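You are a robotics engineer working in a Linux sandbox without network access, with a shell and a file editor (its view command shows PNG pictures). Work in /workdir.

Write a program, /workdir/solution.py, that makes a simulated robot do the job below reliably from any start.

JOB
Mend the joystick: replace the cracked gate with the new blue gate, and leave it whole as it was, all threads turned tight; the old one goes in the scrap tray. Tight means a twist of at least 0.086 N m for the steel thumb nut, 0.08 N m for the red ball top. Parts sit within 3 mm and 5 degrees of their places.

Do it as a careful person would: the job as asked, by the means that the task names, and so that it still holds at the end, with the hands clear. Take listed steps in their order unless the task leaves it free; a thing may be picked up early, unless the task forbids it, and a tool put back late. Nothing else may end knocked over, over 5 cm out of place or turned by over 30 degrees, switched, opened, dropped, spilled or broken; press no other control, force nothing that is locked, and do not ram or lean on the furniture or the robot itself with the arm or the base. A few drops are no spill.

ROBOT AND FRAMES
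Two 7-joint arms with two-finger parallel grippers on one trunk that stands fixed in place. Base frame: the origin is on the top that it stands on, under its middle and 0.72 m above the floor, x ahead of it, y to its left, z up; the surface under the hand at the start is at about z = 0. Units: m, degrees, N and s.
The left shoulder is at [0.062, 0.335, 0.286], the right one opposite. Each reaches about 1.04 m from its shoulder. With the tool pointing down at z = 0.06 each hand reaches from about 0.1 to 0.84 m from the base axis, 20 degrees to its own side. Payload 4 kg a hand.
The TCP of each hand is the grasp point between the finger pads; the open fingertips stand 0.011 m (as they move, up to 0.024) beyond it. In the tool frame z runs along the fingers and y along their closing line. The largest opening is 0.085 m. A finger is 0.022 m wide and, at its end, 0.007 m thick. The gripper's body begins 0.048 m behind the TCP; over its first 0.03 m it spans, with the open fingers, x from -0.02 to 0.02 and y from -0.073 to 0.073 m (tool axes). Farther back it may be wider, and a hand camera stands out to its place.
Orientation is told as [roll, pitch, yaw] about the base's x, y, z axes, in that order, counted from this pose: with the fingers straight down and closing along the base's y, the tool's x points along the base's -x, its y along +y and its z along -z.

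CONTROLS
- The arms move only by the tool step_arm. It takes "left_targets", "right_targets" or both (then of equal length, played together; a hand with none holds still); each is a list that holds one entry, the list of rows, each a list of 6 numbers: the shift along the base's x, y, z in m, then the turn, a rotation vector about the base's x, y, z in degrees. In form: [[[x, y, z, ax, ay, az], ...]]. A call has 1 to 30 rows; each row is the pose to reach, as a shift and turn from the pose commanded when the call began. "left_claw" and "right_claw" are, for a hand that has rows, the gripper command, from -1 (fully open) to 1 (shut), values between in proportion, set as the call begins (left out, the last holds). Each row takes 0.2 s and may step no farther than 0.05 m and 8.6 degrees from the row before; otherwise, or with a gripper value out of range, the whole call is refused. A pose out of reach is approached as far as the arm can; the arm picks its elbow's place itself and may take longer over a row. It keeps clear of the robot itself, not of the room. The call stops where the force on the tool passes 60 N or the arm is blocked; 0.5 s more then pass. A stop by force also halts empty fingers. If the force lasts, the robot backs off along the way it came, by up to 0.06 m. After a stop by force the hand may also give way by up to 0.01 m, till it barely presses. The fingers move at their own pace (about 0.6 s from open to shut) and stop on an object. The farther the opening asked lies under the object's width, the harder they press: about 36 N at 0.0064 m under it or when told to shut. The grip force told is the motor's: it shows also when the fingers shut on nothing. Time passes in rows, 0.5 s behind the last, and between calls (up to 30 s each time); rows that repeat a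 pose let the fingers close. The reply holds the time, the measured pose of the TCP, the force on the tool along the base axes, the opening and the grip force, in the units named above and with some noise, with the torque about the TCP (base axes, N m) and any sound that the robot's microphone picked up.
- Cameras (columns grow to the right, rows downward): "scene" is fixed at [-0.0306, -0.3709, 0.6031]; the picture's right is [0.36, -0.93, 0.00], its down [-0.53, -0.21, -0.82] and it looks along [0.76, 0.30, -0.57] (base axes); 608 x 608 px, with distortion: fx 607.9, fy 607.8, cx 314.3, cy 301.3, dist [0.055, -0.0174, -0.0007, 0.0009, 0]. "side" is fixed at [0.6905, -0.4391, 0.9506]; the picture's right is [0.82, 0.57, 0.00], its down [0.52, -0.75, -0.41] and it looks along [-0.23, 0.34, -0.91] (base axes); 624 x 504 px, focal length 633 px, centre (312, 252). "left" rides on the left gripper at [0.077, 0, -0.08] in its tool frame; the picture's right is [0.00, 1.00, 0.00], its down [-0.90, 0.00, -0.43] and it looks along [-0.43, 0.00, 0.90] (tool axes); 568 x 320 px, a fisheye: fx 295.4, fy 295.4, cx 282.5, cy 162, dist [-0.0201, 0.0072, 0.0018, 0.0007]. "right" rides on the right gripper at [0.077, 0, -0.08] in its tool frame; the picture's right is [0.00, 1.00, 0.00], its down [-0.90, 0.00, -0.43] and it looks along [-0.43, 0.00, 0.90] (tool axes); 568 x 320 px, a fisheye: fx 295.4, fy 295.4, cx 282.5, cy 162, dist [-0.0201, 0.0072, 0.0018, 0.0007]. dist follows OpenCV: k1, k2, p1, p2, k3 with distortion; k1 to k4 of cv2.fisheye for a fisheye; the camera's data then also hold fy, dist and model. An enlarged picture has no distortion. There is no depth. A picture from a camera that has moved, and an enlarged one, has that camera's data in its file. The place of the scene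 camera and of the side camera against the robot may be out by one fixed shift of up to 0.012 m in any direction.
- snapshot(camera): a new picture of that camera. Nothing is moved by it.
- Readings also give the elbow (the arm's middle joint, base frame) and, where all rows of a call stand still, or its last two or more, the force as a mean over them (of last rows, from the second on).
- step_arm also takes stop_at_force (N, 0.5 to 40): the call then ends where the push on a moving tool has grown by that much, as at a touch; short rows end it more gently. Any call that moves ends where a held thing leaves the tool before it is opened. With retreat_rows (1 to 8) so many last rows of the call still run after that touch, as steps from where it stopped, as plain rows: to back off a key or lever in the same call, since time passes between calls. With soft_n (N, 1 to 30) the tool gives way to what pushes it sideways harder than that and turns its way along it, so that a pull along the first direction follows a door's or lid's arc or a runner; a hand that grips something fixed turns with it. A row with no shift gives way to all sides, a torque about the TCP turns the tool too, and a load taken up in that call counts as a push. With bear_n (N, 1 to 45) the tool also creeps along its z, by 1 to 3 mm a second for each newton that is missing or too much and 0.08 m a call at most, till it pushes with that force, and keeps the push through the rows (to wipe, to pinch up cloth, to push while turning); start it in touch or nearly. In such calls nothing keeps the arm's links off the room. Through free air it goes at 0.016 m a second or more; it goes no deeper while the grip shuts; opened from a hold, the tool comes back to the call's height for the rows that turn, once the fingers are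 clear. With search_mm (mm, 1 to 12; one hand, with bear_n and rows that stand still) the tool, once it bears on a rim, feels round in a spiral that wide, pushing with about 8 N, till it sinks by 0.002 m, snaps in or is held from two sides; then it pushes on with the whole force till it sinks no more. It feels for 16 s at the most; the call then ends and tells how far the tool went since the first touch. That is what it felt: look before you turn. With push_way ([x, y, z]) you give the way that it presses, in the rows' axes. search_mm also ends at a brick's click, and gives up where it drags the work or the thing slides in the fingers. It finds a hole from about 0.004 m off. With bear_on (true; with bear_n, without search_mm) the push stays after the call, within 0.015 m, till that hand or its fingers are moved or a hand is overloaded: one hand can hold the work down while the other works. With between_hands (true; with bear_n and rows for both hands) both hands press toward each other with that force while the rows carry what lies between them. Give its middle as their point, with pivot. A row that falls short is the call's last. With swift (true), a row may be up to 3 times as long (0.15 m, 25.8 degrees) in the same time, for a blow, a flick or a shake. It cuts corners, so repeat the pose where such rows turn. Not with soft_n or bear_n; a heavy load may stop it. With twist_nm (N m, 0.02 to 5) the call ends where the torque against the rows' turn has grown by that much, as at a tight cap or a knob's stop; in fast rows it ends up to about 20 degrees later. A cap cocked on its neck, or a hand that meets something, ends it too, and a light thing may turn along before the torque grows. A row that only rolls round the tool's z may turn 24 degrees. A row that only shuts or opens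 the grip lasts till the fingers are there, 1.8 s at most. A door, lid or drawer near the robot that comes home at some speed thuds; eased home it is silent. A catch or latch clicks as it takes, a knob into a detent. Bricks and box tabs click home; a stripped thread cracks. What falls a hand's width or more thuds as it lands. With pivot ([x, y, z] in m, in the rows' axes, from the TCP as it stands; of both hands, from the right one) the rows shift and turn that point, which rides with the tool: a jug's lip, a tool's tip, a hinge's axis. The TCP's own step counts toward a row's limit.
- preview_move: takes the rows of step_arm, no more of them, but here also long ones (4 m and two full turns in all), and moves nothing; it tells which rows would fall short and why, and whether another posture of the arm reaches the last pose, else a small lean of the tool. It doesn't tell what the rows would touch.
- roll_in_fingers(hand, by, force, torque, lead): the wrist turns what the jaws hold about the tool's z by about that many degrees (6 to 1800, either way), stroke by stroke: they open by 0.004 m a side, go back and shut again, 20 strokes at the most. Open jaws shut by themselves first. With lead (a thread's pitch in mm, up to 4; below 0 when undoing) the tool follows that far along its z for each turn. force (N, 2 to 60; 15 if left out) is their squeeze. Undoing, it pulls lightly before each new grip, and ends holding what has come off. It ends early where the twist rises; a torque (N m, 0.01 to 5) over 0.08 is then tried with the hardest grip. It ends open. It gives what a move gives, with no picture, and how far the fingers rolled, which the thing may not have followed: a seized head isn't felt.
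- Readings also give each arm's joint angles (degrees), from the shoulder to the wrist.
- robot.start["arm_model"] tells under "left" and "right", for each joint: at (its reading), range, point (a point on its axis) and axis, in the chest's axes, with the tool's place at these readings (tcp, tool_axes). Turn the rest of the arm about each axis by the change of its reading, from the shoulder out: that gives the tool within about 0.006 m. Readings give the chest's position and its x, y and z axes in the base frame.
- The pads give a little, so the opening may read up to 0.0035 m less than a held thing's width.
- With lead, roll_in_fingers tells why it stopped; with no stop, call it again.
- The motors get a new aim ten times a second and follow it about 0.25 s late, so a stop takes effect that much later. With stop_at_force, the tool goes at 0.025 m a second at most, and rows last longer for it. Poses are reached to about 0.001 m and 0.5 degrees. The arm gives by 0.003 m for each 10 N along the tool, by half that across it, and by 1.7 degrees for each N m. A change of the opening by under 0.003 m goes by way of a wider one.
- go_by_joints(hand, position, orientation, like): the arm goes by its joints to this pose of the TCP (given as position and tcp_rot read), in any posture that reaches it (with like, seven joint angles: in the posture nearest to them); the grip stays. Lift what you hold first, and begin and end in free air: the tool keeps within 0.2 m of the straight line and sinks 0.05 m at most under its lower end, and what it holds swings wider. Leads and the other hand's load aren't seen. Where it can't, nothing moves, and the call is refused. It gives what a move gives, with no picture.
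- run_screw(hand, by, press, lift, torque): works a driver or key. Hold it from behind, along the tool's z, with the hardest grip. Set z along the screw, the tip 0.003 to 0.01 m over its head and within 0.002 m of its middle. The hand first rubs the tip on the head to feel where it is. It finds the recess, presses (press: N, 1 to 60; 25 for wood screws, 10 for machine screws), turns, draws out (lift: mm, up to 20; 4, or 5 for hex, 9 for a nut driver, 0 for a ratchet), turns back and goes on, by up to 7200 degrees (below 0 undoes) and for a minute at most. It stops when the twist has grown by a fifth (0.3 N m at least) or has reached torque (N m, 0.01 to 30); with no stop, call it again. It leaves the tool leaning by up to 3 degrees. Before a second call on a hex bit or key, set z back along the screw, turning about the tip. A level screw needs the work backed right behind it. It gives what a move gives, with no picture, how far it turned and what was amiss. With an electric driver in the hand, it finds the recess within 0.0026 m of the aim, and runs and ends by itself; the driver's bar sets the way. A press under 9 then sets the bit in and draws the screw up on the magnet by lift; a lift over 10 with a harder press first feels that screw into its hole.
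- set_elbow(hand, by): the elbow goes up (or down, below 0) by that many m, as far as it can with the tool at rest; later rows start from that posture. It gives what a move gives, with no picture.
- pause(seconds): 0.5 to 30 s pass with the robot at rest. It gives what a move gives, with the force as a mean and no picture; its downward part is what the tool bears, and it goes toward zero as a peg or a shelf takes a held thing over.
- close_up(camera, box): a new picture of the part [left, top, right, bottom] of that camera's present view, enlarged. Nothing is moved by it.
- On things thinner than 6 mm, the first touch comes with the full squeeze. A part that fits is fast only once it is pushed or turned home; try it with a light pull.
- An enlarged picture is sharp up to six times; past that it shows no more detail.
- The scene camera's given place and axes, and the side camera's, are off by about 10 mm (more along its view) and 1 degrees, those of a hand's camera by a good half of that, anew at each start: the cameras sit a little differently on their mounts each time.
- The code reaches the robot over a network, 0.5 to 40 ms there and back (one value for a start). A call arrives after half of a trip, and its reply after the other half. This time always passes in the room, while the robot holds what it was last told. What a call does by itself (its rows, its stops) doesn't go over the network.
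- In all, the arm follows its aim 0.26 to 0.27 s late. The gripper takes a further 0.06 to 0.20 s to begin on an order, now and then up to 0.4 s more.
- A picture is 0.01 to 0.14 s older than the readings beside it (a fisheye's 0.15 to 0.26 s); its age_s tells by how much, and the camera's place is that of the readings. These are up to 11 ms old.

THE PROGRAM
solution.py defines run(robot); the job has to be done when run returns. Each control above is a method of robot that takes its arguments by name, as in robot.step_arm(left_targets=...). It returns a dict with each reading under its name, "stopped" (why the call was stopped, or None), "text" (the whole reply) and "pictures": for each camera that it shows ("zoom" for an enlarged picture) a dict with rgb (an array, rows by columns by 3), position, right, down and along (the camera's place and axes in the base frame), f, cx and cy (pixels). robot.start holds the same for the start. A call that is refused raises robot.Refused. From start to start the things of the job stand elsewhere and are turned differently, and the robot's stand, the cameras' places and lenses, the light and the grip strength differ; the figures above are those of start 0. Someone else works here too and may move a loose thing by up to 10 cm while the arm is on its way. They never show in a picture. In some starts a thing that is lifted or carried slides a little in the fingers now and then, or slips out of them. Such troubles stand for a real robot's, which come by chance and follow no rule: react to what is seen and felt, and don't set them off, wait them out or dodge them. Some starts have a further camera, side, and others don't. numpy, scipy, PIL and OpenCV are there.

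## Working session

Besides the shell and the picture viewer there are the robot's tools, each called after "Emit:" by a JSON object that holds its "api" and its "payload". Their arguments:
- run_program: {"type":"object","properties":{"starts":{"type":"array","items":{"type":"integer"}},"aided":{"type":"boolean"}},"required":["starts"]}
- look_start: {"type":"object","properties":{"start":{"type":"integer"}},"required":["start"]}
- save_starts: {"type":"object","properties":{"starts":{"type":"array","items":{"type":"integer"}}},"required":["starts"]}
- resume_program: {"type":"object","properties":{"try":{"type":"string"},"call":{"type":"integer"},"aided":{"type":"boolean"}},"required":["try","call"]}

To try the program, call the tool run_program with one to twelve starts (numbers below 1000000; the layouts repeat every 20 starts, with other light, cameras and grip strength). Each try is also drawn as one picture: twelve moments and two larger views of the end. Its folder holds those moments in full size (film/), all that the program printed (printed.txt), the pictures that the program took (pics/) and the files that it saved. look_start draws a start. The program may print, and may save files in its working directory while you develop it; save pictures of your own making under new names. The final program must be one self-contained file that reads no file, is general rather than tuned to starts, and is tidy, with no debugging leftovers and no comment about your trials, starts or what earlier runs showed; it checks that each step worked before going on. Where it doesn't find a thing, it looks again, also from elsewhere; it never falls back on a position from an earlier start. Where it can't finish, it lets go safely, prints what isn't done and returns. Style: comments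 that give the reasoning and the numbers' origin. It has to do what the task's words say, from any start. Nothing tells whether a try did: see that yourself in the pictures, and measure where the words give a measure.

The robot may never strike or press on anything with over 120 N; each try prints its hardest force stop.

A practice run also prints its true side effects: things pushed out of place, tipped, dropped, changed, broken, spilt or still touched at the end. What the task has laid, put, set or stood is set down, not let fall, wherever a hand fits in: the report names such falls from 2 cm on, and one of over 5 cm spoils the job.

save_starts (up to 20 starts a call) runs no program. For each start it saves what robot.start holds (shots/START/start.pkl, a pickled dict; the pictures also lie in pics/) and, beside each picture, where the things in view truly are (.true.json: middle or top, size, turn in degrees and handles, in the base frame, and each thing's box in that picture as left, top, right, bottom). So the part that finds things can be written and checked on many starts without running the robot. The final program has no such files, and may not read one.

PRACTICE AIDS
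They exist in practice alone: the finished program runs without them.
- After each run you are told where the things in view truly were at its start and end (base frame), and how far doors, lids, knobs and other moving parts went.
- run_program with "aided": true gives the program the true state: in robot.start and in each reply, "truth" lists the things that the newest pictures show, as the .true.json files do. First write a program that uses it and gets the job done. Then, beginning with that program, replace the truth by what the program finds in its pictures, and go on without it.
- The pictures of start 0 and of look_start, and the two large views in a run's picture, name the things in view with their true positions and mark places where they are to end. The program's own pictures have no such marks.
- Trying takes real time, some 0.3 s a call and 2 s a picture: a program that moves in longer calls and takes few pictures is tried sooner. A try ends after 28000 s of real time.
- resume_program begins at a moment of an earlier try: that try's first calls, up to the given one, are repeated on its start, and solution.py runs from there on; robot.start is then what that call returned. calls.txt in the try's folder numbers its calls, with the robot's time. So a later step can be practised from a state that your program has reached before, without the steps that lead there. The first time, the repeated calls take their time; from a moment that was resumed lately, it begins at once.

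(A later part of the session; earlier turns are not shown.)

```bash
cd /workdir; sed -n 238,425p dev/job.py
```

```text
        One picture can't tell a shift along the fingers from one across them. While the part
        still rests, its height is known and the picture gives the other; later, gravity can only
        have drawn it down, or a push up."""
        view = self.look(FINGERS)
        if resting:
            way, shifts = attitude(self.arm.yaw).apply([1, 0, 0]), np.arange(-4, 4.1, 0.5)
            spread = [0.001, 0.0005, 2e-5, 0.1, 0.2, 0.001]
        else:
            way, shifts = up(1), np.arange(-9, 7.1, 0.5)
            spread = [0.0001, 0.0002, 0.001, 0.3, 0.1, 0.001]
        nudge = np.array([*self.arm.rot.inv().apply(way), 0, 0, 0]) / 1000
        grasp, share = self.held.fit(view, self.held_pose, [self.grasp + s * nudge for s in shifts],
                                     spread, 0.001)
        log("GRASP", self.held.name, resting, np.round(self.grasp * [1e3, 1e3, 1e3, 1, 1, 1], 2), np.round((grasp - self.grasp) * [1e3, 1e3, 1e3, 1, 1, 1], 2), round(share, 2))  #DEV
        # The fingers hide up to a third of the outline.
        if share >= 0.8 * self.held.needs:
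            self.grasp = grasp
            return True
        return False

    def level_attitude(self, yaw):
        """The hand's angles that hold the part as level as it can, and turned like this. A plate
        that is held by its faces is banked by 18 degrees, so that it tips face up when let go."""
        tilt, skew, roll = np.clip(self.grasp[3], *LEAN_RANGE), *self.grasp[4:]
        if self.held.round:
            return yaw - 90, tilt if abs(tilt) > 4 else 0.0, 0.0
        return yaw - 90 - skew, tilt, roll / 5

    def burden(self, angles):
        """Points all over the hand and its load, counted from the TCP."""
        load = self.grasp[:3] + turn_in_hand(*self.grasp[3:]).apply(self.held.shape)
        return attitude(*angles).apply(np.vstack([hand_shape(self.arm.load), load]))

    def hand_pose(self, spot, yaw):
        """The hand's pose at which its load, or else its own lowest point, stands on a spot."""
        angles = self.level_attitude(yaw)
        middle = self.grasp[:3] + turn_in_hand(*self.grasp[3:]).apply(self.held.middle)
        tcp = spot - attitude(*angles).apply(middle)
        return np.array([*tcp[:2], spot[2] - self.burden(angles)[:, 2].min()]), angles

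    def low_path(self, stops):
        """Poses (place and three angles) from stop to stop, each low over what is in the way there."""
        path = [stops[0]]
        for stop in stops[1:]:
            # From pose to pose, 12 mm or 7 degrees, no point near the table skips the 8 mm margins.
            change = stop - path[-1]
            steps = max(np.linalg.norm(change[:2]) / 0.012, np.abs(change[3:]).sum() / 7)
            path += list(np.linspace(path[-1], stop, int(steps) + 2)[1:])
        path = np.array(path)
        heights = [-self.clearance(self.burden(pose[3:]) + [*pose[:2], 0], 0.008, self.held)
                   for pose in path]
        path[:, 2] = np.minimum(maximum_filter(heights, 3) + self.carry_gap, TRAVEL_Z + 0.03)
        return path

    def route(self, begin, end):
        """A plate goes end first if it can, and does most of its turning at the low end of its way.
        Should it slip, it then comes to lie flat or as a ramp, and not on edge against a wall."""
        way = (end - begin)[:2] @ [1, 1j]
        if not self.held.round and abs(way) > 0.03:
            yaws = [wrist_yaw(np.angle(way, deg=True) + turn, end) for turn in (0, 180)]
            for yaw in sorted(yaws, key=lambda yaw: abs(yaw - (begin if begin[2] > end[2] else end)[3])):
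                turned = [np.array([*stop[:3], yaw, *end[4:]]) for stop in (begin, end)]
                path = self.low_path([begin, *turned, end])
                if (path[:, 2].max() < TRAVEL_Z and abs(yaw - outward_yaw(end)) < 150
                        and all(within_reach(pose[:3], pose[3:]) for pose in path[1:-1])):
                    return path
        return self.low_path([begin, end])

    def ease_off_case(self):
        """A load that lies against the case would rub on its way up, and turn in the fingers."""
        at, rot = self.held_pose(self.grasp)
        load, case = at + rot.apply(self.held.shape), self.housing()
        if at[2] < WELL_Z - 0.01 and abs(case.distance(load).min()) < 0.003:
            away = max(case.rot.apply(0.003 * RING[::12]), key=lambda way: case.distance(load + way).min())
            self.arm.feel_to(self.arm.aim + away + up(0.001), 6)

    def carry(self, tcp, angles):
        """Lift the load and take it over a place: slowly, and low over whatever is on the way."""
        arm = self.arm
        self.ease_off_case()
        path = self.route(np.array([*arm.aim, arm.yaw, *arm.tilts]),
                          np.array([*tcp, wrist_yaw(angles[0], tcp), *angles[1:]]))
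        if not arm.feel_to([*arm.aim[:2], max(path[0, 2], arm.aim[2] + 0.001)], 6):
            raise Unfinished(f"the {self.held.name} does not come free")
        if not arm.move(path[-1, :3], path[-1, 3:], via=path[1:-1], stop_at_force=8):
            self.carry_gap += 0.008
            raise Unfinished(f"the {self.held.name} met something on its way")
        arm.note_landing()

    def clasp(self, part, width):
        """Shut the fingers, and check by their opening that the part is between them. Of parts that
        lie aslant, a round one may turn onto its narrowest width, and a plate be caught askew."""
        arm = self.arm
        arm.fingers(0)
        least = min(width, part.width, part.size[2]) if part.round and not part.upright else width
        most = width + (0.0015 if part.round or part.upright else 0.005)
        if not least - 0.003 < arm.opening < most:
            raise Unfinished(f"the fingers did not close on the {part.name}")
        self.held, arm.load = part, width if arm.opening > width - 0.003 else arm.opening
        part.astray, part.failed_grips = True, []

    def grip(self, part, tcp, angles, tilt, width):
        """Come down with 5 mm of room at each finger, at last along the fingers, and hold the part."""
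        arm, before = self.arm, tcp + attitude(*angles).apply(up(0.015))
        part.failed_grips.append((tcp, attitude(*angles)))
        self.travel(before, angles, width + 0.01)
        if arm.feel_to(before) and arm.feel_to(tcp):
            arm.note_landing()
            if arm.position[2] - tcp[2] > 0.0008:
                arm.feel_to(arm.aim + up(0.002))
                arm.feel_to(tcp)
        elif arm.position[2] - tcp[2] > 0.002:
            raise Unfinished(f"the fingers met something over the {part.name}")
        else:
            arm.move(arm.aim + up(0.0015))  # the tips swing down as they shut
        self.clasp(part, width)
        middle = arm.rot.inv().apply(part.at + part.rot.apply(part.middle) - arm.position) * [1, 0, 1]
        roll = 0 if part.round else 90 * round((arm.rot.inv() * part.rot).apply(up(1))[1])
        self.grasp = np.array([*(middle - turn_in_hand(tilt, 0, roll).apply(part.middle)), tilt, 0, roll])

    def release(self):
        """Open by 4 mm a side, which still leaves the fingers room in the tray."""
        part, self.held = self.held, None
        if part:
            at, rot = self.held_pose(self.grasp)
            part.lay(at, self.arm.yaw + 90, rot)
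        self.arm.fingers(min(self.arm.opening + 0.009, FULL_OPENING))

    # ----------------------------------------------------------------------- laying things down

    def set_down(self, spot, yaw):
        """Lower the part until it touches, and let go. It may hang some millimetres low in the
        fingers; a touch that comes earlier than that is on something else."""
        part, (tcp, angles) = self.held, self.hand_pose(spot, yaw)
        self.carry(tcp, angles)
        if not self.arm.feel_to(tcp + up(0.009)) or self.arm.feel_to(tcp - up(0.009), force=3, step=0.002):
            if self.tray.distance(spot) > 0:
                self.taken_spots.append(Thing("unknown", (*part.finger_room, 0.05)).lay(spot, yaw))
            raise Unfinished(f"the {part.name} did not touch down where it should")
        log("PUT", part.name, np.round(self.held_at * 1000, 1))  #DEV
        self.release()
        # A round part that was turned over on the way may not have come to stand upright.
        part.at[2], part.astray = spot[2], part.round and angles[1] != 0

    def put_aside(self, part):
        kept = []
        if self.cover.on_stack:
            # The cover comes last and needs the most room, so its place is kept free.
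            kept = [Thing("kept", (*self.cover.finger_room, 0.01)).lay(*spot)
                    for spot in itertools.islice(self.free_spots(self.cover), 1)]
        for spot, yaw in self.free_spots(part, kept):
            if self.grip_fits(part, *self.hand_pose(spot, yaw), self.arm.load, 0.002):
                log("SPOT", part.name, np.round(local(self.board.pose, spot), 3), yaw - self.board.yaw)  #DEV
                return self.set_down(spot, yaw)
        raise Unfinished(f"there is no free place for the {part.name}")

    # ----------------------------------------------------------------------- picking things up

    def swivel(self, part):
        """Turn a far plate towards the shoulder, since a leaning hand only grips it lengthwise.
        False if there is no room for that."""
        arm, poses = self.arm, self.swivel_poses(part)
        log("SWIVEL", poses and np.round(poses[0][1]), poses and np.round(poses[-1][1]))  #DEV
        if not poses:
            return False
        self.travel(*poses[0], FULL_OPENING)
        if not arm.feel_to(poses[0][0]):
            raise Unfinished(f"the fingers met something over the {part.name}")
        arm.move(poses[1][0], width=SPANNER_WIDTH, rest=1, stop_at_force=10)
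        for pose in poses[2:]:
            if not arm.move(*pose, step=0.0008, stop_at_force=10):
                break
        arm.fingers(FULL_OPENING)
        return True

    def drag(self, part):
        """Press on a part with shut fingertips, and slide it to where there is room to grip it.

        On a plate they would skid, so they lean and hook their corner 4 mm deep into its hole.
        A steep plate is drawn over by its upper edge instead, to fall flat."""
        top, shifts = part.at + part.rot.apply(part.middle) + part.middle, self.ways_out(part)
        leans = 0, 20, 30, 45
        if not part.round and part.slant > 35:
            points = part.at + part.rot.apply(part.shape)
            top, leans = points[points[:, 2] > points[:, 2].max() - 0.008].mean(axis=0), (20, 0, 30, 45)
            shifts = [0.07 * unit(part.rot.apply(up(1)) * [1, 1, 0])]
        elif not part.round:
```

```bash
cd /workdir; cat dev/bench.py dev/fallen.py
```

```text
# --------------------------------------------------------------------------- what stands where

# In the board's frame: two pairs of rails lie across its far end, and the leaflet leans back
# from a line beyond its left edge.
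RAILS, RAIL_SIZE = [(0.215, y) for y in (0.09, 0.03, -0.04, -0.1)], (0.07, 0.008)
LEAFLET_Y, LEAFLET_SLOPE, LEAFLET_Z = 0.18, 2.74, 0.265
# The opening at which fingers that straddle a gate 38 degrees askew just touch its sides.
SPANNER_WIDTH = 0.077


class Bench:
    """What is known of the things on the table, and where there is room between them."""

    def __init__(self):
        self.case = None  # its pose
        self.board, self.tray = repair_board(), scrap_tray()
        self.ball, self.sleeve, self.cover = Ball(), dust_sleeve(), gate_cover()
        self.nuts = [thumb_nut("first thumb nut", STUDS[0]), thumb_nut("second thumb nut", STUDS[1])]
        self.old_gate, self.new_gate = gate("cracked gate", yellowness), gate("blue gate", blueness)
        self.new_gate.on_stack = False
        self.parts = [self.ball, self.sleeve, *self.nuts, self.cover, self.old_gate, self.new_gate]
        self.taken_spots = []  # places where something unknown was felt

    def set_case(self, pose):
        self.case = pose
        for part in self.parts:
            if part.on_stack:
                part.lay(place(pose, part.seat), pose[2])

    def housing(self):
        """The case's outline: 270 by 160 mm, with the shaft 68 mm behind its middle."""
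        return Thing("case", (0.27, 0.16, CASE_Z)).lay(place(self.case, [0.068, 0, 0]), self.case[2])

    def relief(self, points, margin, without):
        """The height of what stands at these points, but for one part; all is wider by a margin."""
        on_board, on_case = local(self.board.pose, points), local(self.case, points)
        case, well = self.housing().distance(points), apart(on_case, (0, 0), (0.11, 0.124))
        prisms = [(self.board.distance(points), BOARD_Z),
                  (case, WELL_Z), (np.maximum(case, -well), CASE_Z),
                  (apart(on_case, (0, 0), (0.01, 0.01)), SHAFT_TOP_Z),
                  *((apart(on_board, rail, RAIL_SIZE), RAIL_Z) for rail in RAILS),
                  *((apart(on_case, button, (0.032, 0.032)), BUTTON_Z + 0.001) for button in BUTTONS),
                  *((apart(on_case, stud, (0.008, 0.008)), STUD_TOP_Z) for stud in STUDS)]
        if self.tray.at is not None:
            tray, z = self.tray.distance(points), self.tray.at[2]
            prisms += [(tray, z + TRAY_WALL), (np.maximum(tray, -TRAY_WALL - tray), z + self.tray.size[2])]
        for part in self.parts:
            if part is not without and part.at is not None:
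                on_part = local(part.pose, points)
                prisms += [(apart(on_part, (0, 0), piece), part.at[2] + piece[3]) for piece in part.solid]
        return np.max([top * (distance < margin) for distance, top in prisms], axis=0)

    def before_leaflet(self, points):
        """How far points are short of the leaflet's foot. That lies further back than it would at
        the nearest if a part has been seen to roll there."""
        rolled = max(local(self.board.pose, part.at)[1] for part in self.parts if part.at is not None)
        return max(LEAFLET_Y, rolled + 0.02) - local(self.board.pose, points)[1]

    def clearance(self, points, margin, without):
        """How high points stay over all that stands there, the leaflet included."""
        leaflet = np.clip((margin - self.before_leaflet(points)) * LEAFLET_SLOPE, 0, LEAFLET_Z)
        return np.min(points[..., 2] - np.maximum(leaflet, self.relief(points, margin, without)))

    def floor(self, thing, point):
        """How high a thing rests if its middle is at this point."""
        if not isinstance(thing, Part):
            return BOARD_Z * (thing is self.tray and self.board.distance(point) < 0)
        if level_distance(point, place(self.case, thing.seat)) < 0.006:
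            return thing.drop_height
        x, y = local(self.board.pose, point)
        spans_rails = not thing.round and abs(x - RAILS[0][0]) < 0.04 and abs(y) < 0.1
        return max(float(self.relief(point, 0, thing)), RAIL_Z * spans_rails)

    def could_be(self, thing, at):
        """Not so for a nut where its twin is known to be."""
        return not any(level_distance(at, nut.at) < 0.012
                       for nut in self.nuts if thing in self.nuts and nut is not thing)

    def could_hold(self, part, levels):
        """Which points, on planes one over the other, could be the middle of a part at rest."""
        radius = np.linalg.norm(part.shape - part.middle, axis=1).max()
        low, high = (self.relief(levels[0], margin, part) for margin in (-0.003, radius))
        return (low < levels[..., 2]) & (levels[..., 2] < high + min(radius, 0.03) + 0.003)

    def could_rest(self, part, at, rot, slack):
        """A part lies neither within other things nor in the air, and is held up on all sides."""
        points = at + rot.apply(part.shape)
        props = points[points[:, 2] - self.relief(points, 0.008, part) < slack + 0.002]
        reaches = (props - at - rot.apply(part.middle)) @ RING[::6].T
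        return (len(props) > 0 and reaches.max(axis=0).min() > -0.005
                and np.min(points[:, 2] - self.relief(points, -0.005, part)) > -slack)

    def could_lie(self, part, at, rot):
        """Nor does it lie where three grips have missed it."""
        misses = sum(level_distance(tcp, at) < 0.02 for tcp, _ in part.failed_grips)
        return self.could_be(part, at) and misses < 3 and self.could_rest(part, at, rot, 0.003)

    def is_seated(self, part):
        x, y = local(self.case, part.at) - part.seat[:2]
        return (part.upright and np.hypot(x, y) < 0.004 and part.at[2] < part.drop_height + 0.004
                and (part.round or abs(wrap(part.yaw - self.case[2], 180)) < 5))

    def is_scrapped(self, part):
        """The gate is 54 mm wide, so with its middle 25 mm within the tray it is within the walls.
        A tray that stands half on the board slants by 4 degrees, and its floor with it."""
        return (part is self.old_gate and self.tray.distance(part.at) < -0.025
                and part.slant < 9 and part.at[2] < BOARD_Z + TRAY_WALL + 0.005)

    # ----------------------------------------------------------------------- room for the hand

    def hand_clearance(self, part, tcp, angles, width, margin):
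        return self.clearance(tcp + attitude(*angles).apply(hand_shape(width)), margin, part)

    def hand_fits(self, part, tcp, angles, width, margin=0.001):
        """Whether the hand can come down to this pose, with nothing but the part in its way."""
        return (can_come_down_on(tcp, angles)
                and self.hand_clearance(part, tcp, angles, width, margin) > -0.001)

    def grip_fits(self, part, tcp, angles, width, margin=0.001):
        """The same with the fingers on the part and 4 mm off it, and the wrist short of its ends."""
        return abs(wrap(angles[0] - outward_yaw(tcp))) < 160 and all(
            self.hand_fits(part, tcp, angles, opening, margin) for opening in (width + 0.008, width))

    def is_open(self, part, tcp, angles, _tilt, width):
        """Whether there is room for a grip, and it hasn't failed before."""
        return self.grip_fits(part, tcp, angles, width) and not any(
            np.linalg.norm(tcp - at) < 0.005 and (rot.inv() * attitude(*angles)).magnitude() < 0.35
            for at, rot in part.failed_grips)

    def usual_grips(self, part):
        """The open grips on an upright part, the best first. Beyond its upright reach the hand
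        leans outwards, and then by enough to keep its body off the case."""
        ways = []
        for turn in range(0, 360 * bool(part.upright), 30 if part.round else 180):
            grips = (part.grip_from_above(part.yaw + turn - 90, lean) for lean in (0, *range(25, 51)))
            grip = next((grip for grip in grips if can_come_down_on(*grip[:2])), None)
            if grip and self.is_open(part, *grip):
                room = min(self.room(part, part.at[None], part.yaw + turn)[0], 0.01)
                ways.append((room - 0.001 * grip[2] - 1e-5 * abs(wrap(turn)), grip))
        return [grip for _, grip in sorted(ways, key=lambda way: -way[0])]

    def open_pinch(self, part):
        """The best pinch that there is room for, or None."""
        return next((grip for grip in pinches(part, self.case[2]) if self.is_open(part, *grip)), None)

    def swivel_poses(self, part):
        """The hand's poses for turning a plate that is beyond its upright reach; none without room.

        Squeezing it askew would wedge it. So the fingers stay open and straddle it like a
        spanner, 38 degrees askew: the most at which they still pass its 54 mm with 3 mm to spare."""
        def pose(lean, share=0.0, width=FULL_OPENING):
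            # The fingers' corners dip 5 mm down its sides. It is also drawn 8 mm off the case.
            angles = yaw + share * turn, lean
            behind = attitude(angles[0]).apply([0.003, 0, 0])
            return tcp_for_tips(part.at + behind + share * away + up(0.005), angles, width), angles

        if part.round or not part.upright or can_come_down_on(part.at, [0]):
            return []
        away = attitude(self.case[2]).apply([0.008, 0, 0])
        # Where it lies about square to the hand, the clockwise way has more room beside the case.
        first = wrap(part.yaw - 90 - outward_yaw(part.at) - 20, 180) + 20
        for askew in (first, first - np.sign(first) * 180):
            yaw = outward_yaw(part.at) + askew - np.sign(askew) * 38
            # Turned further than this it would drop between its rails.
            turn = -np.sign(askew) * np.clip(abs(askew) - 25, 10, 45)
            lean = next((lean for lean in range(30, 56) if within_reach(*pose(lean))), None)
            turned = part.at + away + attitude(part.yaw + turn).apply(part.shape)
            # The boxes of the hand's shape are some 6 mm too big, and the plate gives way as much.
            if lean and min(self.hand_clearance(part, *pose(lean), FULL_OPENING, -0.006),
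                            self.clearance(turned, -0.006, part)) > -0.003:
                return [pose(lean), *(pose(lean, step / 3, SPANNER_WIDTH) for step in range(4))]
        return []

    def viewpoints(self, point, higher=0.0, swing=0.0):
        """The hand's poses for a close look at a point, from different sides where it reaches.
        Where the leaflet is in the way at travel height, it looks from over that."""
        stances = [(outward_yaw(point) + swing + turn, lean, 0) for turn, lean in
                   ((90, 0), (-90, 0), (0, 20), (0, 0), (40, 40), (-40, 40), (0, 40), (0, 60))]
        poses = [(tcp_for_view(point, angles, height), angles)
                 for height in (TRAVEL_Z + higher, LEAFLET_Z + 0.035) for angles in stances]
        return [pose for pose in poses if self.hand_fits(None, *pose, FULL_OPENING, 0.005)]

    def room(self, part, spots, yaw, more=()):
        """For each spot, the gap that the hand keeps from all else when it holds the part there."""
        others = [self.housing(), self.tray, *self.taken_spots, *more]
        others += [other for other in self.parts
                   if other is not part and not other.on_stack and not other.astray]
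        across, along = part.finger_room / 2
        outline = np.mgrid[-across:across:11j, -along:along:11j, 0:1].reshape(3, -1).T
        points = spots[:, None] + attitude(yaw).apply(outline)
        gaps = [other.distance(points).min(axis=1) for other in others
                if other.at[2] + other.size[2] > spots[0, 2] + 0.002]
        # The camera hangs as low as the shaft's top, and must keep off that and off the leaflet.
        camera = spots + attitude(yaw).apply([0, CAMERA_AT[0], 0])
        gaps += [np.linalg.norm(camera[:, :2] - self.case[:2], axis=1) - 0.03, self.before_leaflet(camera)]
        return np.min(gaps, axis=0)

    def free_spots(self, part, more=()):
        """Level, free places (spot, yaw) for a part, the best first. The board's far end is left
        alone, since the hand swings there to fetch the blue gate."""
        plan = grid((-0.1, 0), (0.2, 0.15), BOARD_Z, 0.005).reshape(-1, 3)
        spots, options = place(self.board.pose, plan), []
        ways = np.linspace(place(self.case, part.seat), spots, 20)
        # What slips over the tray is hard to get out again.
        cost = (0.01 * np.linalg.norm(ways[-1] - ways[0], axis=1)
                + 0.008 * (self.tray.distance(ways).min(axis=0) < part.size[0] / 2 + 0.01))
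        for turn in (0, 180, 90, 270):
            yaw, size = self.board.yaw + turn, part.size[1::-1] if turn % 180 else part.size[:2]
            # A plate is best off in line with the studs, even if a quarter of it juts over the edge.
            in_line = (abs(local(self.case, spots)[0]) < 0.015) * (not part.round and turn % 180 == 0)
            extent = abs(plan[:, :2]) + np.outer(0.5 - in_line / 4, size)
            margin = (self.board.size[:2] / 2 - extent).min(axis=1)
            gap = np.minimum(self.room(part, spots, yaw, more), margin + (0 if part.round else 0.01))
            # Gaps over 12 mm are all as good; then short ways and little turning decide.
            score = np.minimum(gap, 0.012) - cost + 0.008 * in_line - 0.001 * (turn > 0)
            usable = (gap > 0.002) & (margin > 0) & within_reach(spots + up(TRAVEL_Z), [0])
            options += [(score[i], spots[i], yaw) for i in np.flatnonzero(usable)]
        if part in (self.old_gate, self.new_gate) and not self.cover.on_stack:
            # On a full board a gate can wait on the cover, which is not needed before it.
            options += [(-1 - abs(wrap(turn, 180)), self.cover.at + up(self.cover.size[2]),
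                         self.cover.yaw + turn) for turn in range(0, 360, 30)]
        lift = up(part.hold + tip_length(part.width))
        return ((spot, yaw) for _, spot, yaw in sorted(options, key=lambda option: -option[0])
                if self.grip_fits(part, spot + lift, [yaw - 90], part.width, 0.003))

    def has_room_at(self, part, at):
        """Whether the fingers could get at a part if it were here. A plate is to lie flat; a round
        part may stay as it is, as in a gap of the well."""
        before = part.at, part.yaw, part.rot
        margin = -0.002 if part.upright else 0.003  # a ramp has to come well off what it leans on
        try:
            if part.round:
                return bool(self.open_pinch(part.lay(at, *before[1:])))
            part.lay([*at[:2], self.floor(part, at)], part.yaw)
            return (self.clearance(part.at + part.rot.apply(part.shape), margin, part) > -0.001
                    and bool(self.usual_grips(part) or self.swivel_poses(part)))
        finally:
            part.lay(*before)

    def ways_out(self, part):
        """The straight slides on the board after which the fingers have room for a part, the
        shortest first. They run along the case's walls, or in steps of 30 degrees from these."""
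        points = part.at + part.rot.apply(part.shape)
        limit = max(self.board.distance(part.at), -0.005)
        for length, turn in itertools.product(np.arange(0.02, 0.165, 0.02), range(0, 360, 30)):
            shift = attitude(self.case[2] + turn).apply([length, 0, 0])
            swept = points + np.linspace(0.15, 1, 8)[:, None, None] * shift
            if (self.board.distance(part.at + shift) < limit
                    and self.clearance(swept, -0.002, part) > -0.003
                    and self.has_room_at(part, part.at + shift)):
                yield shift


# --------------------------------------------------------------------------- fallen parts

def changes(then, now, known):
    """The places on the table, apart from known things, that differ between two like pictures."""
    points = grid(*WORK_AREA, 0.015, 0.002)
    images = np.array([view.sample(points) for view in (then, now)])
    counts = np.all([*images.any(axis=3), *(thing.distance(points) > 0.008 for thing in known)], axis=0)
    first, second = gaussian_filter(np.log(images + 30), 1, axes=(1, 2))
    second -= np.median(second - first, axis=(0, 1))  # the exposure may differ
    # The hand never stands quite the same, so a colour is only new if it wasn't within 4 mm.
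    near = np.ones((5, 5), np.uint8)
    excess = np.max([second - cv2.dilate(first, near), cv2.erode(first, near) - second], axis=(0, 3))
    excess = gaussian_filter(excess.clip(0) * cv2.erode(counts.astype(np.uint8), near), 4)
    log("CHANGES", [(np.round(p[:2] * 1000).tolist(), round(float(e), 2)) for p, e in zip(*(a[(excess == maximum_filter(excess, 31)) & (excess > 0.04)] for a in (points, excess)))])  #DEV
    # The faintest parts, a nut and the clear cover, change the brightness by a fifth.
    return points[(excess == maximum_filter(excess, 31)) & (excess > 0.1)]


def nearness(points, sought):
    """A fit counts 2 per cent less for each centimetre that it lies from where it was sought."""
    return 1 - 2 * level_distance(points, sought)


def edge_weights(along, says):
    """For edges that run along these complex directions: what to multiply an edge field by to get
    their agreement with it. Each direction gets the same say, or any straight lines would fit."""
    doubled = -(along / abs(along)) ** 2
    first = np.atleast_2d(doubled)[0]
    weights = says / np.outer(first, first.conj()).real.clip(0).sum(axis=1)
    return doubled.conj() * weights / weights.sum()


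def cast(points, eye):
    """Where the lines of sight to these points meet the level plane through the origin, as x + iy."""
    return (eye + (points - eye) * eye[2] / (eye[2] - points[:, 2:])) @ [1, 1j, 0]


def edge_stamp(part, rot, eye, cell):
    """The part's edges as seen from an eye, on 128 by 128 cells of the level through its middle."""
    points, ways, says = part.showing_edges(rot.inv().apply(unit(eye)))
    spots, ahead = (cast(rot.apply(p), eye) for p in (points, points + 0.0001 * ways))
    stamp, cells = np.zeros((128, 128), np.complex64), np.round(spots / cell)
    # Of two attitudes that fit alike, the one that explains more edges is the likelier.
    np.add.at(stamp, (cells.imag.astype(int) % 128, cells.real.astype(int) % 128),
              edge_weights(ahead - spots, says).conj() * len(spots) ** 0.3)
    return stamp


def distinct_poses(part, found, bench, slack):
    """Of entries (score, middle, attitude), the 20 best that differ and in which it could rest."""
    kept = []
    for _, middle, rot in sorted(found, key=lambda entry: -entry[0]):
        rivals = [other for at, other in kept if level_distance(at, middle) < 0.012]
        if (len(rivals) < 8 and all(part.turn_between(other, rot) > 26 for other in rivals)
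                and bench.could_rest(part, middle - rot.apply(part.middle), rot, slack)):
            kept.append((middle, rot))
            if len(kept) == 20:
                break
    return kept


def rough_poses(part, views, around, bench):
    """Middles and attitudes that fit several views best, within 128 cells round a point.

    The views are laid onto one level plane after another; at the part's own height they agree.
    A knurl's stripes only show at 0.5 mm, so for round parts a cell is the mean of 2 by 2."""
    cell, split = (0.001, 2) if part.round else (0.002, 1)
    levels, finer = (np.array([grid(around, [64 * cell - step / 2] * 2, z, step)
                               for z in np.arange(0.008, 0.11, 4 * cell)]) for step in (cell, cell / split))
    fields = np.array([[gaussian_filter(edge_field(view.sample(points)), split - 1) for view in views]
                       for points in finer], np.complex64)
    fields = fields.reshape(len(levels), -1, 128, split, 128, split).mean(axis=(3, 5))
    # The case's many straight edges can outshine a plate that lies askew on it. So a plate is
    # sought a second time, without the edges that run within 7 degrees of the case's.
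    askew = abs(np.sin(np.angle(fields) - 2 * np.radians(bench.case[2]))) > 0.25
    searches = [(fft2(field), []) for field in ([fields] if part.round else [fields, fields * askew])]
    likely = bench.could_hold(part, levels) * nearness(levels, around)
    ground = np.percentile(bench.relief(levels[0, 44:84, 44:84], 0, part), 25)
    for rot in part.attitudes():
        middle = [*around, ground - rot.apply(part.shape - part.middle)[:, 2].min()]
        stamps = fft2([edge_stamp(part, rot, view.eye - middle, cell) for view in views]).conj()
        for spectra, found in searches:
            scores = ifft2((spectra * stamps).sum(axis=1)).real * likely
            for _ in range(3):
                level, row, column = np.unravel_index(scores.argmax(), scores.shape)
                found.append((scores[level, row, column], levels[level, row, column], rot))
                scores[:, max(row - 10, 0):row + 10, max(column - 10, 0):column + 10] = 0
    return [pose for _, found in searches for pose in distinct_poses(part, found, bench, 6 * cell)]


def refine_pose(part, views, fields, middle, rot):
    """Improve a pose by the cross-entropy method: try 150 near it, and go on from the best 15.
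    Returns its rank, its agreement with the views' edges (up to 1), its middle and its attitude."""
    spread = np.array([0.0012, 0.0012, 0.002, 8, 8, 8] if part.round else [0.002, 0.002, 0.004, 5, 5, 2])
    random, scatter = np.random.default_rng(0), np.diag(spread ** 2)
    for _ in range(12):
        draws = random.multivariate_normal(np.zeros(6), scatter, 150)
        turns = (Rot.from_rotvec(draws[:, 3:], degrees=True) * rot).inv().as_matrix()
        scores, count = 0, 0
        for view, field in zip(views, fields):
            points, ways, says = part.showing_edges(rot.inv().apply(unit(view.eye - middle)))
            pixels, ahead = (view.project(middle + draws[:, None, :3] + p @ turns)
                             for p in (points, points + 0.0001 * ways))
            seen = cv2.remap(field, pixels.astype(np.float32), None, cv2.INTER_LINEAR) @ [1, 1j]
            scores += (seen * edge_weights((ahead - pixels) @ [1, 1j], says)).real.sum(axis=1) / len(views)
            count += len(points)
        best = draws[np.argsort(-scores)[:15]]
        scatter = 0.4 * scatter + 0.6 * best.T @ best / len(best)
        step = best.mean(axis=0)
        middle, rot = middle + step[:3], Rot.from_rotvec(step[3:], degrees=True) * rot
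    return scores.max() * count ** 0.3, scores.max(), middle, rot


def fallen_poses(part, views, around, bench):
    """How the part may lie near a point, the likeliest first: (agreement, place, attitude) each."""
    fields = [edge_field(1.5 * cv2.GaussianBlur(view.rgb, (0, 0), 0.8)) for view in views]
    fields = [np.dstack([field.real, field.imag]).astype(np.float32) for field in fields]
    starts = rough_poses(part, views, around[:2], bench)
    seat = place(bench.case, [*part.seat[:2], part.drop_height]) + part.middle
    if level_distance(seat, around) < 0.05:
        starts.append((seat, attitude(bench.case[2])))
    fits = sorted((refine_pose(part, views, fields, *pose) for pose in starts),
                  key=lambda fit: -fit[0] * nearness(fit[2], around))
    poses = [(agreement, *part.levelled(middle, rot)) for _, agreement, middle, rot in fits]
    return [pose for pose in poses if any(part.has_its_colour(view, *pose[1:]) for view in views)]


def pinches_on_plate(part):
    """Square to its sides, anywhere along them, and with the tips flush with its underside."""
    for turn in (-90, 90):
        yaw, slant, bank = angles_of(part.rot * attitude(turn))
        for lean in {np.clip(slant, *LEAN_RANGE), *LEANS}:
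            tilt, angles = wrap(lean - slant), (yaw, lean, bank)
            corner = attitude(*angles).apply([-0.011 * np.sign(round(tilt)), 0, tip_length(part.width)])
            for shift, less in itertools.product(np.linspace(-0.036, 0.036, 25), (0, 0.0015)):
                # Tilted a little further than the hand can lean, it is laid down one end first.
                beyond = abs(tilt - np.clip(tilt, *LEAN_RANGE))
                if beyond <= 18:
                    tcp = part.at + part.rot.apply([0, shift, part.hold + less]) + corner
                    cost = 30 * abs(shift) + 300 * less + 0.01 * abs(tilt) + 2 * bool(beyond)
                    yield cost, tcp, angles, tilt, part.width


def pinches_on_faces(part):
    """A plate that leans on a long side leaves no room to take it by its width. So it is taken by
    its faces, at its upper edge. Fingers that bank by half of what would be square to it still
    right it as they lift, and the wrist is then less apt to flip over."""
    for turn, roll in itertools.product((0, 180), (-90, 90)):
        square = part.rot * attitude(turn) * turn_in_hand(0, 0, roll).inv()
        if slant_of(square) > 58:
            continue
        yaw, slant, bank = angles_of(square)
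        for shift, depth, share, lean in itertools.product(
                np.linspace(-0.045, 0.045, 31), (0.014, 0.011, 0.007), (0.5, 0.75, 1), (slant, 0)):
            angles = yaw, lean, share * bank
            waist = part.at + part.rot.apply(part.middle + [0, shift, 0])
            tcp = (waist + square.apply(up((part.width - depth) / 2))
                   + attitude(*angles).apply(up(tip_length(part.size[2]) - depth / 2)))
            yield 6 + 30 * abs(shift) - 200 * depth + 3 * share, tcp, angles, lean - slant, part.size[2]


def pinches_on_round(part, square):
    """With the closing line across its axis, the hand can stand it up by leaning as much as it is
    tilted in the hand. Any other pinch can't, but may get it out of a narrow place."""
    for yaw, lean in itertools.product(square + np.arange(-180, 180, 7.5), LEANS):
        x, y, z = attitude(-yaw).apply(part.rot.apply(up(1)))
        tilt, angles = wrap(lean - np.degrees(np.arctan2(x, z))), (yaw, lean, 0)
        if abs(y) < 0.15 or isinstance(part, Ball):
            # From beyond its side, the sleeve's flange is in the way to its tube.
            width, _, low, high = max(part.solid) if abs(tilt) > 100 else part.solid[0]
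            waist = part.at + part.rot.apply(up(max((low + high) / 2, high - 0.009)))
            cost = 0.05 * max(abs(tilt - np.clip(tilt, *LEAN_RANGE)) - 10, 0) + 3 * abs(y)
        elif lean in (0, 30):
            across = (attitude(-yaw) * part.rot).apply(part.shape - part.middle)[:, 1]
            width = round(2 * abs(across).max(), 3)
            waist, tilt, cost = part.at + part.rot.apply(part.middle), lean, 7 + 100 * width
        else:
            continue
        axes = attitude(*angles).as_matrix()
        for depth, risk in ((0.009, 0), (0.006, 0.3), (0.003, 3)):  # of the tips beyond its waist
            for aside in np.linspace(-0.008, 0.008, 9):
                tcp = waist + axes @ [aside, 0, tip_length(width) - depth]
                yield cost + risk + 200 * abs(aside) + 0.005 * abs(tilt), tcp, angles, tilt, width


def pinches(part, square):
    """Ways to hold a part as it lies, as (tcp, angles, tilt in the hand, width), the cheapest first.
    The costs favour what stands it upright, then a deep hold near its middle, then little leaning.
    Among the yaws are those square to the case, since only these fit the gaps in its well."""
    if part.round:
        ways = pinches_on_round(part, square)
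    else:
        ways = [*pinches_on_plate(part), *pinches_on_faces(part)]
    return [way[1:] for way in sorted(
        ways, key=lambda way: way[0] + 0.01 * abs(way[2][1]) + 0.001 * abs(wrap(way[2][0] + 90)))]
```

```bash
cd /workdir; cat dev/head.py dev/things.py
```

```text
"""Mend the joystick: take the stack apart, scrap the cracked gate, and rebuild it on the blue one.

The right arm does all of it, since the left one doesn't reach the shaft. Everything is found
with that hand's camera, whose mounting error is first measured on the joystick's own buttons.
Lengths are in metres and angles in degrees.
"""

import itertools
from contextlib import suppress
from functools import lru_cache

import cv2
import numpy as np
from scipy.fft import fft2, ifft2
from scipy.ndimage import gaussian_filter, gaussian_filter1d, maximum_filter
from scipy.optimize import least_squares
from scipy.spatial.transform import Rotation as Rot

# The robot, from its data sheet and its arm model.
FULL_OPENING = 0.0853
SHOULDER = np.array([0.06, -0.33, 0.286])
WRIST_BEHIND_TCP = 0.3095
WRIST_REACH = 0.3, 0.726  # from the shoulder, with the elbow well short of either end
CAMERA_AT, CAMERA_ALONG = np.array([0.077, 0, -0.08]), np.array([-0.43, 0, 0.903])

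# The kit's dimensions. Heights count from the table top. The case's frame has its origin on the
# shaft, x towards the buttons and y along the studs; the board's has x along its length.
BOARD_Z, RAIL_Z, TRAY_WALL, WELL_Z, CASE_Z = 0.007, 0.015, 0.004, 0.037, 0.05
STUD_TOP_Z, SHAFT_TOP_Z = 0.064, 0.092
BUTTON_Z, BUTTON_RADIUS = 0.056, 0.013
BUTTONS = np.array([[x / 1000, y / 1000, BUTTON_Z] for x, y in
                    [(88, 26), (127, 35), (166, 35), (88, -14), (127, -5), (166, -5)]])
BUTTON_COLOURS = [(0.9, 0.1, 0.1), (0.9, 0.7, 0.1), (0.1, 0.6, 0.2)] + [(1, 1, 1)] * 3
STUDS = np.array([[0, -0.04], [0, 0.04]])
BALL_CENTRE_Z, BALL_RADIUS = 0.0975, 0.0175
NUT_TOP_Z, BORE_RADIUS = 0.065, 0.00285
THREAD_TURNS = 6  # from first bite to seat, for the nuts and the ball alike

# The middle and the half sizes of the part of the table that the right hand can work on.
WORK_AREA = np.array([0.62, -0.17]), (0.4, 0.28)
# At this height of the TCP, fingertips and load pass 15 mm or more over the stack.
TRAVEL_Z = 0.155
# High over the middle of the work, with the camera looking nearly straight down.
HOME, HOME_ANGLES = np.array([0.6, -0.17, 0.38]), (-90, 20)
# Parts are carried this low over what is in their way: a part that slips out then has no far
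# fall, and one that has only slid down the pads (8 mm at the most) still passes.
CARRY_GAP = 0.012
# How far the hand can lean near the table before its camera, or its body, comes down on that.
LEANS = (-25, -15, 0, 15, 30, 45, 60)
LEAN_RANGE = LEANS[0], LEANS[-1]

# Parts of the hand camera's picture that are enlarged: its middle, and between the fingers.
MIDDLE, FINGERS = [164, 40, 404, 280], [164, 80, 404, 320]


class Unfinished(Exception):
    """A step did not work."""


class OutOfReach(Unfinished):
    """A move fell short, with nothing in its way."""


def wrap(angle, period=360.0):
    return (angle + period / 2) % period - period / 2


def level_distance(a, b):
    return np.linalg.norm(a[..., :2] - b[..., :2], axis=-1)


def unit(vector):
    return vector / max(np.linalg.norm(vector), 1e-12)


def up(height):
    return np.array([0.0, 0.0, height])


# --------------------------------------------------------------------------- loose things

def circle(radius):
    return RING[:, :2] * radius


def oblong(width, length, corner=0.002):
    """Points along a rectangle's sides, short of its rounded corners."""
    corners = np.array([[-1, -1], [1, -1], [1, 1], [-1, 1]]) * [width / 2, length / 2]
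    return np.concatenate([np.linspace(a + unit(b - a) * corner, b - unit(b - a) * corner, 24)
                           for a, b in zip(corners, np.roll(corners, -1, axis=0))])


def apart(xy, middle, size):
    """How far points are from a rectangle, or from a disc if it is as wide as long; below 0 within."""
    x, y = abs(xy[0] - middle[0]), abs(xy[1] - middle[1])
    if size[0] == size[1]:
        return np.hypot(x, y) - size[0] / 2
    return np.maximum(x - size[0] / 2, y - size[1] / 2)


def at_height(outline, z):
    return np.insert(outline, 2, z, axis=1)


def directions(count):
    """So many unit vectors, spread evenly by the golden angle."""
    z, turn = np.linspace(1, -1, count), np.arange(count) * np.pi * (3 - np.sqrt(5))
    return np.column_stack([np.sqrt(1 - z * z) * np.cos(turn), np.sqrt(1 - z * z) * np.sin(turn), z])


def slant_of(rot):
    return np.degrees(np.arccos(np.clip(rot.apply(up(1))[2], -1, 1)))


def standing_along(axis):
    """The least turn that points a thing's own z this way."""
    return Rot.from_rotvec(unit(np.cross(up(1), axis) + [1e-9, 0, 0]) * np.arccos(np.clip(axis[2], -1, 1)))


class Thing:
    """A box, or a cylinder if it is as wide as long. Its origin is the middle of its underside.

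    Each edge is (outline, low, high, side): a wall between two heights, facing out (1) or into
    a hole (-1). A thing with a tint is seen by that colour, and must show it. It counts as found
    where the share `needs` of its edges is seen; the rest may be hidden, or lost in shadow."""

    slack = 0.0015  # how far its edges may lie off their outlines

    def __init__(self, name, size, edges=(), tint=None, needs=0.55):
        self.name, self.size, self.edges = name, np.array(size), edges
        self.tint, self.needs = tint, needs
        self.round = bool(size[0] == size[1])
        self.level_within = 15 if self.round else 5  # pictures tell a small thing's slant less well
        self.at, self.yaw, self.rot = None, 0.0, attitude(0)

    def lay(self, at, yaw, rot=None):
        self.at, self.yaw, self.rot = np.array(at, float), yaw, attitude(yaw) if rot is None else rot
        return self

    def nearest_yaw(self, yaw):
        """Pictures don't tell a plate's ends apart, or how a round thing is turned."""
        return self.yaw + (0 if self.round else wrap(yaw - self.yaw, 180))

    @property
    def pose(self):
        return np.array([*self.at[:2], self.yaw])

    @property
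    def slant(self):
        return slant_of(self.rot)

    @property
    def upright(self):
        return self.slant < self.level_within

    def distance(self, points):
        return apart(local(self.pose, points), (0, 0), self.size)

    def curves(self, view, at, rot):
        """Where its edges show: of a wall that faces the camera the foot, else the top."""
        eye, curves = rot.inv().apply(view.eye - at)[:2], []
        for outline, low, high, side in self.edges:
            facing = side * np.sum((eye - outline) * outward(outline), axis=1) > 0
            curves.append(view.project(at + rot.apply(at_height(outline, np.where(facing, low, high)))))
        return curves

    def fit(self, view, posed, guesses, spread, reach):
        """Fit its edges, from the guess that lies best on the picture's; posed(x) gives its place
        and turn for the parameters x. Returns these and the share of the edges that agree."""
        images = [view.rgb if self.tint is None else side * self.tint(view.rgb)
                  for *_, side in self.edges]
        scale = view.pixels_per_metre(posed(guesses[0])[0])

        def draw(x):
            return list(zip(images, self.curves(view, *posed(x))))

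        def support(x):
            steep = np.concatenate([edge_offsets(*curve, 1)[2] for curve in draw(x)]).clip(0)
            return np.mean(steep / (steep + 4))

        reaches = [max(reach * scale * share, 1.5) for share in (1, 0.7, 0.4, 0.2)]
        return fit_outline(draw, max(guesses, key=support), spread, reaches, max(0.7, scale * self.slack))

    def has_its_colour(self, view, at, rot):
        if self.tint is None:
            return True
        rings = [at_height(share * self.edges[0][0], self.size[2] / 2) for share in (0.85, 0.96)]
        tints = self.tint(view.sample(np.array([at + rot.apply(ring) for ring in rings])))
        return np.median(tints, axis=1).max() > 35  # the board's wood has up to 30

    def candidates(self, view, around, half, z, count):
        """Level poses at a height where the directions of the picture's edges best match its own."""
        cell = float(np.clip(self.size[1] / 60, 0.001, 0.004))
        points = grid(around, half, z + self.edges[0][2], cell)
        image = view.sample(points)
        field = edge_field(image if self.tint is None else self.tint(image)[..., None])
        outlines = [edge[0] for edge in self.edges if edge[2] == self.edges[0][2]]
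        marks = np.concatenate(outlines) @ [1, 1j] / cell
        normals = np.concatenate([outward(outline) for outline in outlines]) @ [1, 1j]
        radius = int(np.abs(marks).max()) + 2
        turns, scores = [0] if self.round else np.arange(-90, 90, 2.0), []
        for turn in turns:
            spin = np.exp(1j * np.radians(turn))
            stamp = np.zeros((2 * radius + 1,) * 2, complex)
            spots = np.round(marks * spin) + radius * (1 + 1j)
            np.add.at(stamp, (spots.imag.astype(int), spots.real.astype(int)), (normals * spin) ** 2)
            scores.append(sum(cv2.filter2D(part(field).astype(np.float32), -1, part(stamp),
                                           borderType=cv2.BORDER_CONSTANT)
                              for part in (np.real, np.imag)) / len(marks))
        best, turn_at = np.max(scores, axis=0), np.argmax(scores, axis=0)
        peaks = np.argwhere((best == maximum_filter(best, 9)) & (best > 0.15))
        peaks = sorted(map(tuple, peaks), key=lambda peak: -best[peak])[:count]
        return [(points[peak], turns[turn_at[peak]]) for peak in peaks]

    def search(self, view, around, half, levels, floor):
        """Where it may stand upright in this picture, the likeliest first: (share, place, yaw) each.

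        It is sought at each of the levels; floor(point) tells how high it would really rest."""
        def posed(x):
            return x[:3], attitude(x[3]) * Rot.from_rotvec([*x[4:], 0], degrees=True)

        found, reach = [], float(np.clip(self.size[1] / 25, 0.0015, 0.006))
        for level in levels:
            for point, yaw in self.candidates(view, around, half, level, 5):
                z, sight = floor(point), point - view.eye
                guess = np.array([*(point + sight * (z - level) / sight[2])[:2], z, yaw, 0, 0])
                x, share = self.fit(view, posed, [guess], [reach, reach, 2e-5, 3, 0.01, 0.01], reach)
                if share < self.needs and not self.round:
                    # It may lie a little aslant, across a rail or the board's edge.
                    x, share = self.fit(view, posed, [guess], [reach, reach, 0.002, 3, 2, 2], reach)
                    share -= 0.05
                # A like outline of another size, a gate's for the cover, fits only at a wrong height.
                if abs(x[2] - z) < 0.009 and self.has_its_colour(view, x[:3], attitude(x[3])):
                    found.append((share, x[:3], x[3]))
        return sorted(found, key=lambda sighting: -sighting[0])


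class Part(Thing):
    """A part of the stack. Its solid is a list of (width, length, low, high); the fingers hold the
    first of these, with their tips `hold` over the part's underside: as deep as what it rests on
    allows. Its seat is in the case's frame, and its entry is the height of the tip that it must
    go over."""

    slack = 0.0004

    def __init__(self, name, solid, edges, seat, entry, hold, pitch=0.0, **looks):
        super().__init__(name, np.max(solid, axis=0)[[0, 1, 3]], edges, **looks)
        self.solid, self.seat, self.entry = solid, np.array(seat), entry
        self.width, self.hold, self.pitch = solid[0][0], hold, pitch
        self.middle = up(self.size[2] / 2)
        self.shape = np.concatenate([at_height(share * self.outline(width, length), z)  # points all over it
                                     for width, length, *heights in solid
                                     for z in heights for share in (0.35, 0.7, 1)])
        self.on_stack = True
        self.astray = False  # it may have got away, and lie anyhow
        self.failed_grips = []  # the hand's poses at which it was not got hold of

    @property
    def drop_height(self):
        """How high its underside is when it has slid on as far as it goes without turning."""
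        return self.seat[2] + THREAD_TURNS * self.pitch

    @property
    def finger_room(self):
        """Its floor space with the open fingers round it, up to the case's height."""
        return np.array([self.width + 0.044, max(self.size[1], 0.04)])

    def levelled(self, middle, rot):
        """Its place and attitude, given its middle's. What is seen nearly level is exactly so."""
        if slant_of(rot) < self.level_within:
            rot = attitude(angles_of(rot)[0])
        return middle - rot.apply(self.middle), rot

    def lay_as_seen(self, _views, at, rot, floor):
        """Note a pose from the pictures. The height of its floor is known better than they tell."""
        self.lay(at, self.nearest_yaw(angles_of(rot)[0]), rot)
        if self.upright and abs(at[2] - floor) < 0.003:
            self.lay([*at[:2], floor], self.yaw)

    def grip_from_above(self, yaw, lean=0.0):
        """The usual grip, where it stands upright: tcp, angles, its tilt in the hand, and width."""
        angles = yaw, lean, 0.0
        return tcp_for_tips(self.at + up(self.hold), angles, self.width), angles, lean, self.width

    def outline(self, width, length):
        return circle(width / 2)[::2] if self.round else oblong(width, length)

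    def attitudes(self):
        """The ways it may lie, near enough to each other for its edges to match to 2 mm."""
        if self.round:
            return [standing_along(axis) for axis in directions(240)]
        slants = [standing_along(axis) for axis in directions(280) if axis[2] > 0.45]
        return [slant * attitude(yaw) for slant in slants for yaw in range(0, 180, 4)]

    def turn_between(self, first, second):
        """By how much two of its attitudes look different."""
        turn = first.inv() * second
        if self.round:
            return slant_of(turn)
        return np.degrees(min(turn.magnitude(), (turn * attitude(180)).magnitude()))

    def showing_edges(self, sight):
        """The edges that show from a direction: points (from its middle), ways, and their say."""
        across = unit(np.cross(sight, up(1)))
        rings = [(outline[::3], z) for outline, *_, side in self.edges if side < 0
                 for z in (0, self.size[2])]
        flanks, stripes = [], []
        for width, length, low, high in self.solid:
            # A knurl stands 0.5 mm out from the faces, and shows as a band of stripes from the side.
            knurled = bool(self.pitch and low > 0)
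            outline = self.outline(width - 0.001 * knurled, length)
            rings += [(outline if self.round else outline[1::3], z) for z in (low, high)]
            if self.round:
                flanks += [side * width / 2 * across + up(z) for side in (-1, 1)
                           for z in np.arange(low + 0.001, high, 0.0015)]
            if knurled and abs(sight[2]) < 0.75:
                stripes += [attitude(turn).apply(width / 2 * np.cross(up(1), across)) + up(z)
                            for turn in range(-54, 55, 12) for z in np.linspace(low, high, 7)[1::2]]
        points = np.vstack([at_height(*ring) for ring in rings] + flanks + stripes)
        ways = np.vstack([np.cross(at_height(outward(ring), 0), up(1)) for ring, _ in rings]
                         + [up(1)] * len(flanks + stripes))
        says = np.where(np.arange(len(points)) < len(points) - len(stripes), 1, 2.5)
        # An edge is hidden where its line of sight enters the solid, and useless if seen end on.
        x, y, z = np.moveaxis(points[:, None] + np.outer(np.arange(0.001, 0.03, 0.001), sight), 2, 0)
        shows = np.linalg.norm(np.cross(ways, sight), axis=1) > 0.4
        for width, length, low, high in self.solid:
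            within = apart((x, y), (0, 0), (width, length)) < -0.0002
            shows &= ~(within & (z > low + 2e-5) & (z < high - 2e-5)).any(axis=1)
        return points[shows] - self.middle, ways[shows], says[shows]


class Ball(Part):
    """A sphere with a flat, 3 mm deep, round its bore. Its outline is the same in any attitude."""

    slack = 0.0008  # its glossy rim mirrors what is round it

    def __init__(self):
        solid = [(0.035, 0.035, 0.013, 0.016), (0.03, 0.03, 0.0055, 0.0235), (0.0196, 0.0196, 0, 0.032)]
        super().__init__("ball top", solid, [(circle(BALL_RADIUS), 0.0145, 0.0145, 1)], (0, 0, 0.083),
                         SHAFT_TOP_Z, 0.0047, pitch=0.001, tint=redness)
        self.middle = up(0.0145)

    def curves(self, view, at, rot):
        return [view.project(view.ball_outline(at + rot.apply(self.middle), BALL_RADIUS - 0.0003))]

    def attitudes(self):
        return [attitude(0)]

    def showing_edges(self, sight):
        ring = standing_along(sight).apply(RING)
        return ring * BALL_RADIUS, np.cross(ring, sight), 1

    def bore(self, views, centre):
        """The direction in which its bore shows, as a dark spot 6 mm wide; or None."""
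        ways = directions(1500)
        rings = np.array([standing_along(way).apply(RING[::6]) for way in ways])
        darkness, seen = np.zeros((2, len(ways)))
        for view in views:
            inner, outer = (view.sample(centre + self.middle[2] * ways[:, None] + radius * rings)[..., 0]
                            for radius in (0.0015, 0.0048))
            facing = ways @ unit(view.eye - centre) > 0.4
            darkness += facing * (1 - inner.max(axis=1) / (np.percentile(outer, 25, axis=1) + 1))
            seen += facing
        darkness /= np.maximum(seen, 1)
        log("BORE", round(darkness.max(), 2), np.round(ways[darkness.argmax()], 2))  #DEV
        return ways[darkness.argmax()] if darkness.max() > 0.2 else None

    def lay_as_seen(self, views, at, rot, floor):
        """It is upright on the shaft, or if it sits low, on its flat: its centre then shows 16 mm over
        the floor, else 18. With its bore hidden, it is taken to lie as it was set down, or else on
        its side: standing it up from there turns it, and may bring the bore to light."""
        centre = at + rot.apply(self.middle)
        stands = floor == self.drop_height or centre[2] < floor + 0.017
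        bore = up(-1) if stands else self.bore(views, centre)
        if bore is None:
            bore = attitude(self.yaw + 60).apply([1, 0, 0]) if self.upright else self.rot.apply(up(-1))
        super().lay_as_seen(views, *self.levelled(centre, standing_along(-bore)), floor)


def plate(name, size, hole, seat_z, hold, tint=None):
    # The bevel takes 0.2 mm off each side. Only in the clear plate do the stud holes show well.
    edges = [(oblong(size[0] - 0.0004, size[1] - 0.0004), 0, size[2], 1), (circle(hole), 0, size[2], -1)]
    if tint is None:
        edges += [(circle(0.0033)[::2] + stud, 0, size[2], -1) for stud in STUDS]
    return Part(name, [(*size[:2], 0, size[2])], edges, (0, 0, seat_z), STUD_TOP_Z, hold, tint=tint)


def gate(name, tint):
    return plate(name, (0.054, 0.1, 0.01), 0.0105, WELL_Z, 0.0018, tint)


def gate_cover():
    return plate("gate cover", (0.058, 0.106, 0.006), 0.0097, 0.047, 0.001)


def thumb_nut(name, stud):
    solid = [(0.0197, 0.0197, 0.003, 0.012), (0.013, 0.013, 0, 0.003)]
    edges = [(circle(0.00925), 0.012, 0.012, 1), (circle(BORE_RADIUS), 0.012, 0.012, -1)]
    return Part(name, solid, edges, (*stud, 0.053), STUD_TOP_Z, 0.0026, pitch=0.0008, needs=0.8)


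def dust_sleeve():
    solid = [(0.0152, 0.0152, 0.003, 0.028), (0.032, 0.032, 0, 0.003)]
    edges = [(circle(0.0075), 0.028, 0.028, 1), (circle(0.005), 0.028, 0.028, -1),
             (circle(0.016), 0, 0.002, 1)]
    return Part("dust sleeve", solid, edges, (0, 0, 0.053), SHAFT_TOP_Z, 0.0105)


def scrap_tray():
    return Thing("scrap tray", (0.1, 0.14, 0.025), [(oblong(0.098, 0.137, 0.01), 0.005, 0.025, 1)],
                 tint=redness, needs=0.7)


def repair_board():
    return Thing("board", (0.6, 0.3, BOARD_Z), [(oblong(0.6, 0.3, 0.01), 0, BOARD_Z, 1)], needs=0.68)
```

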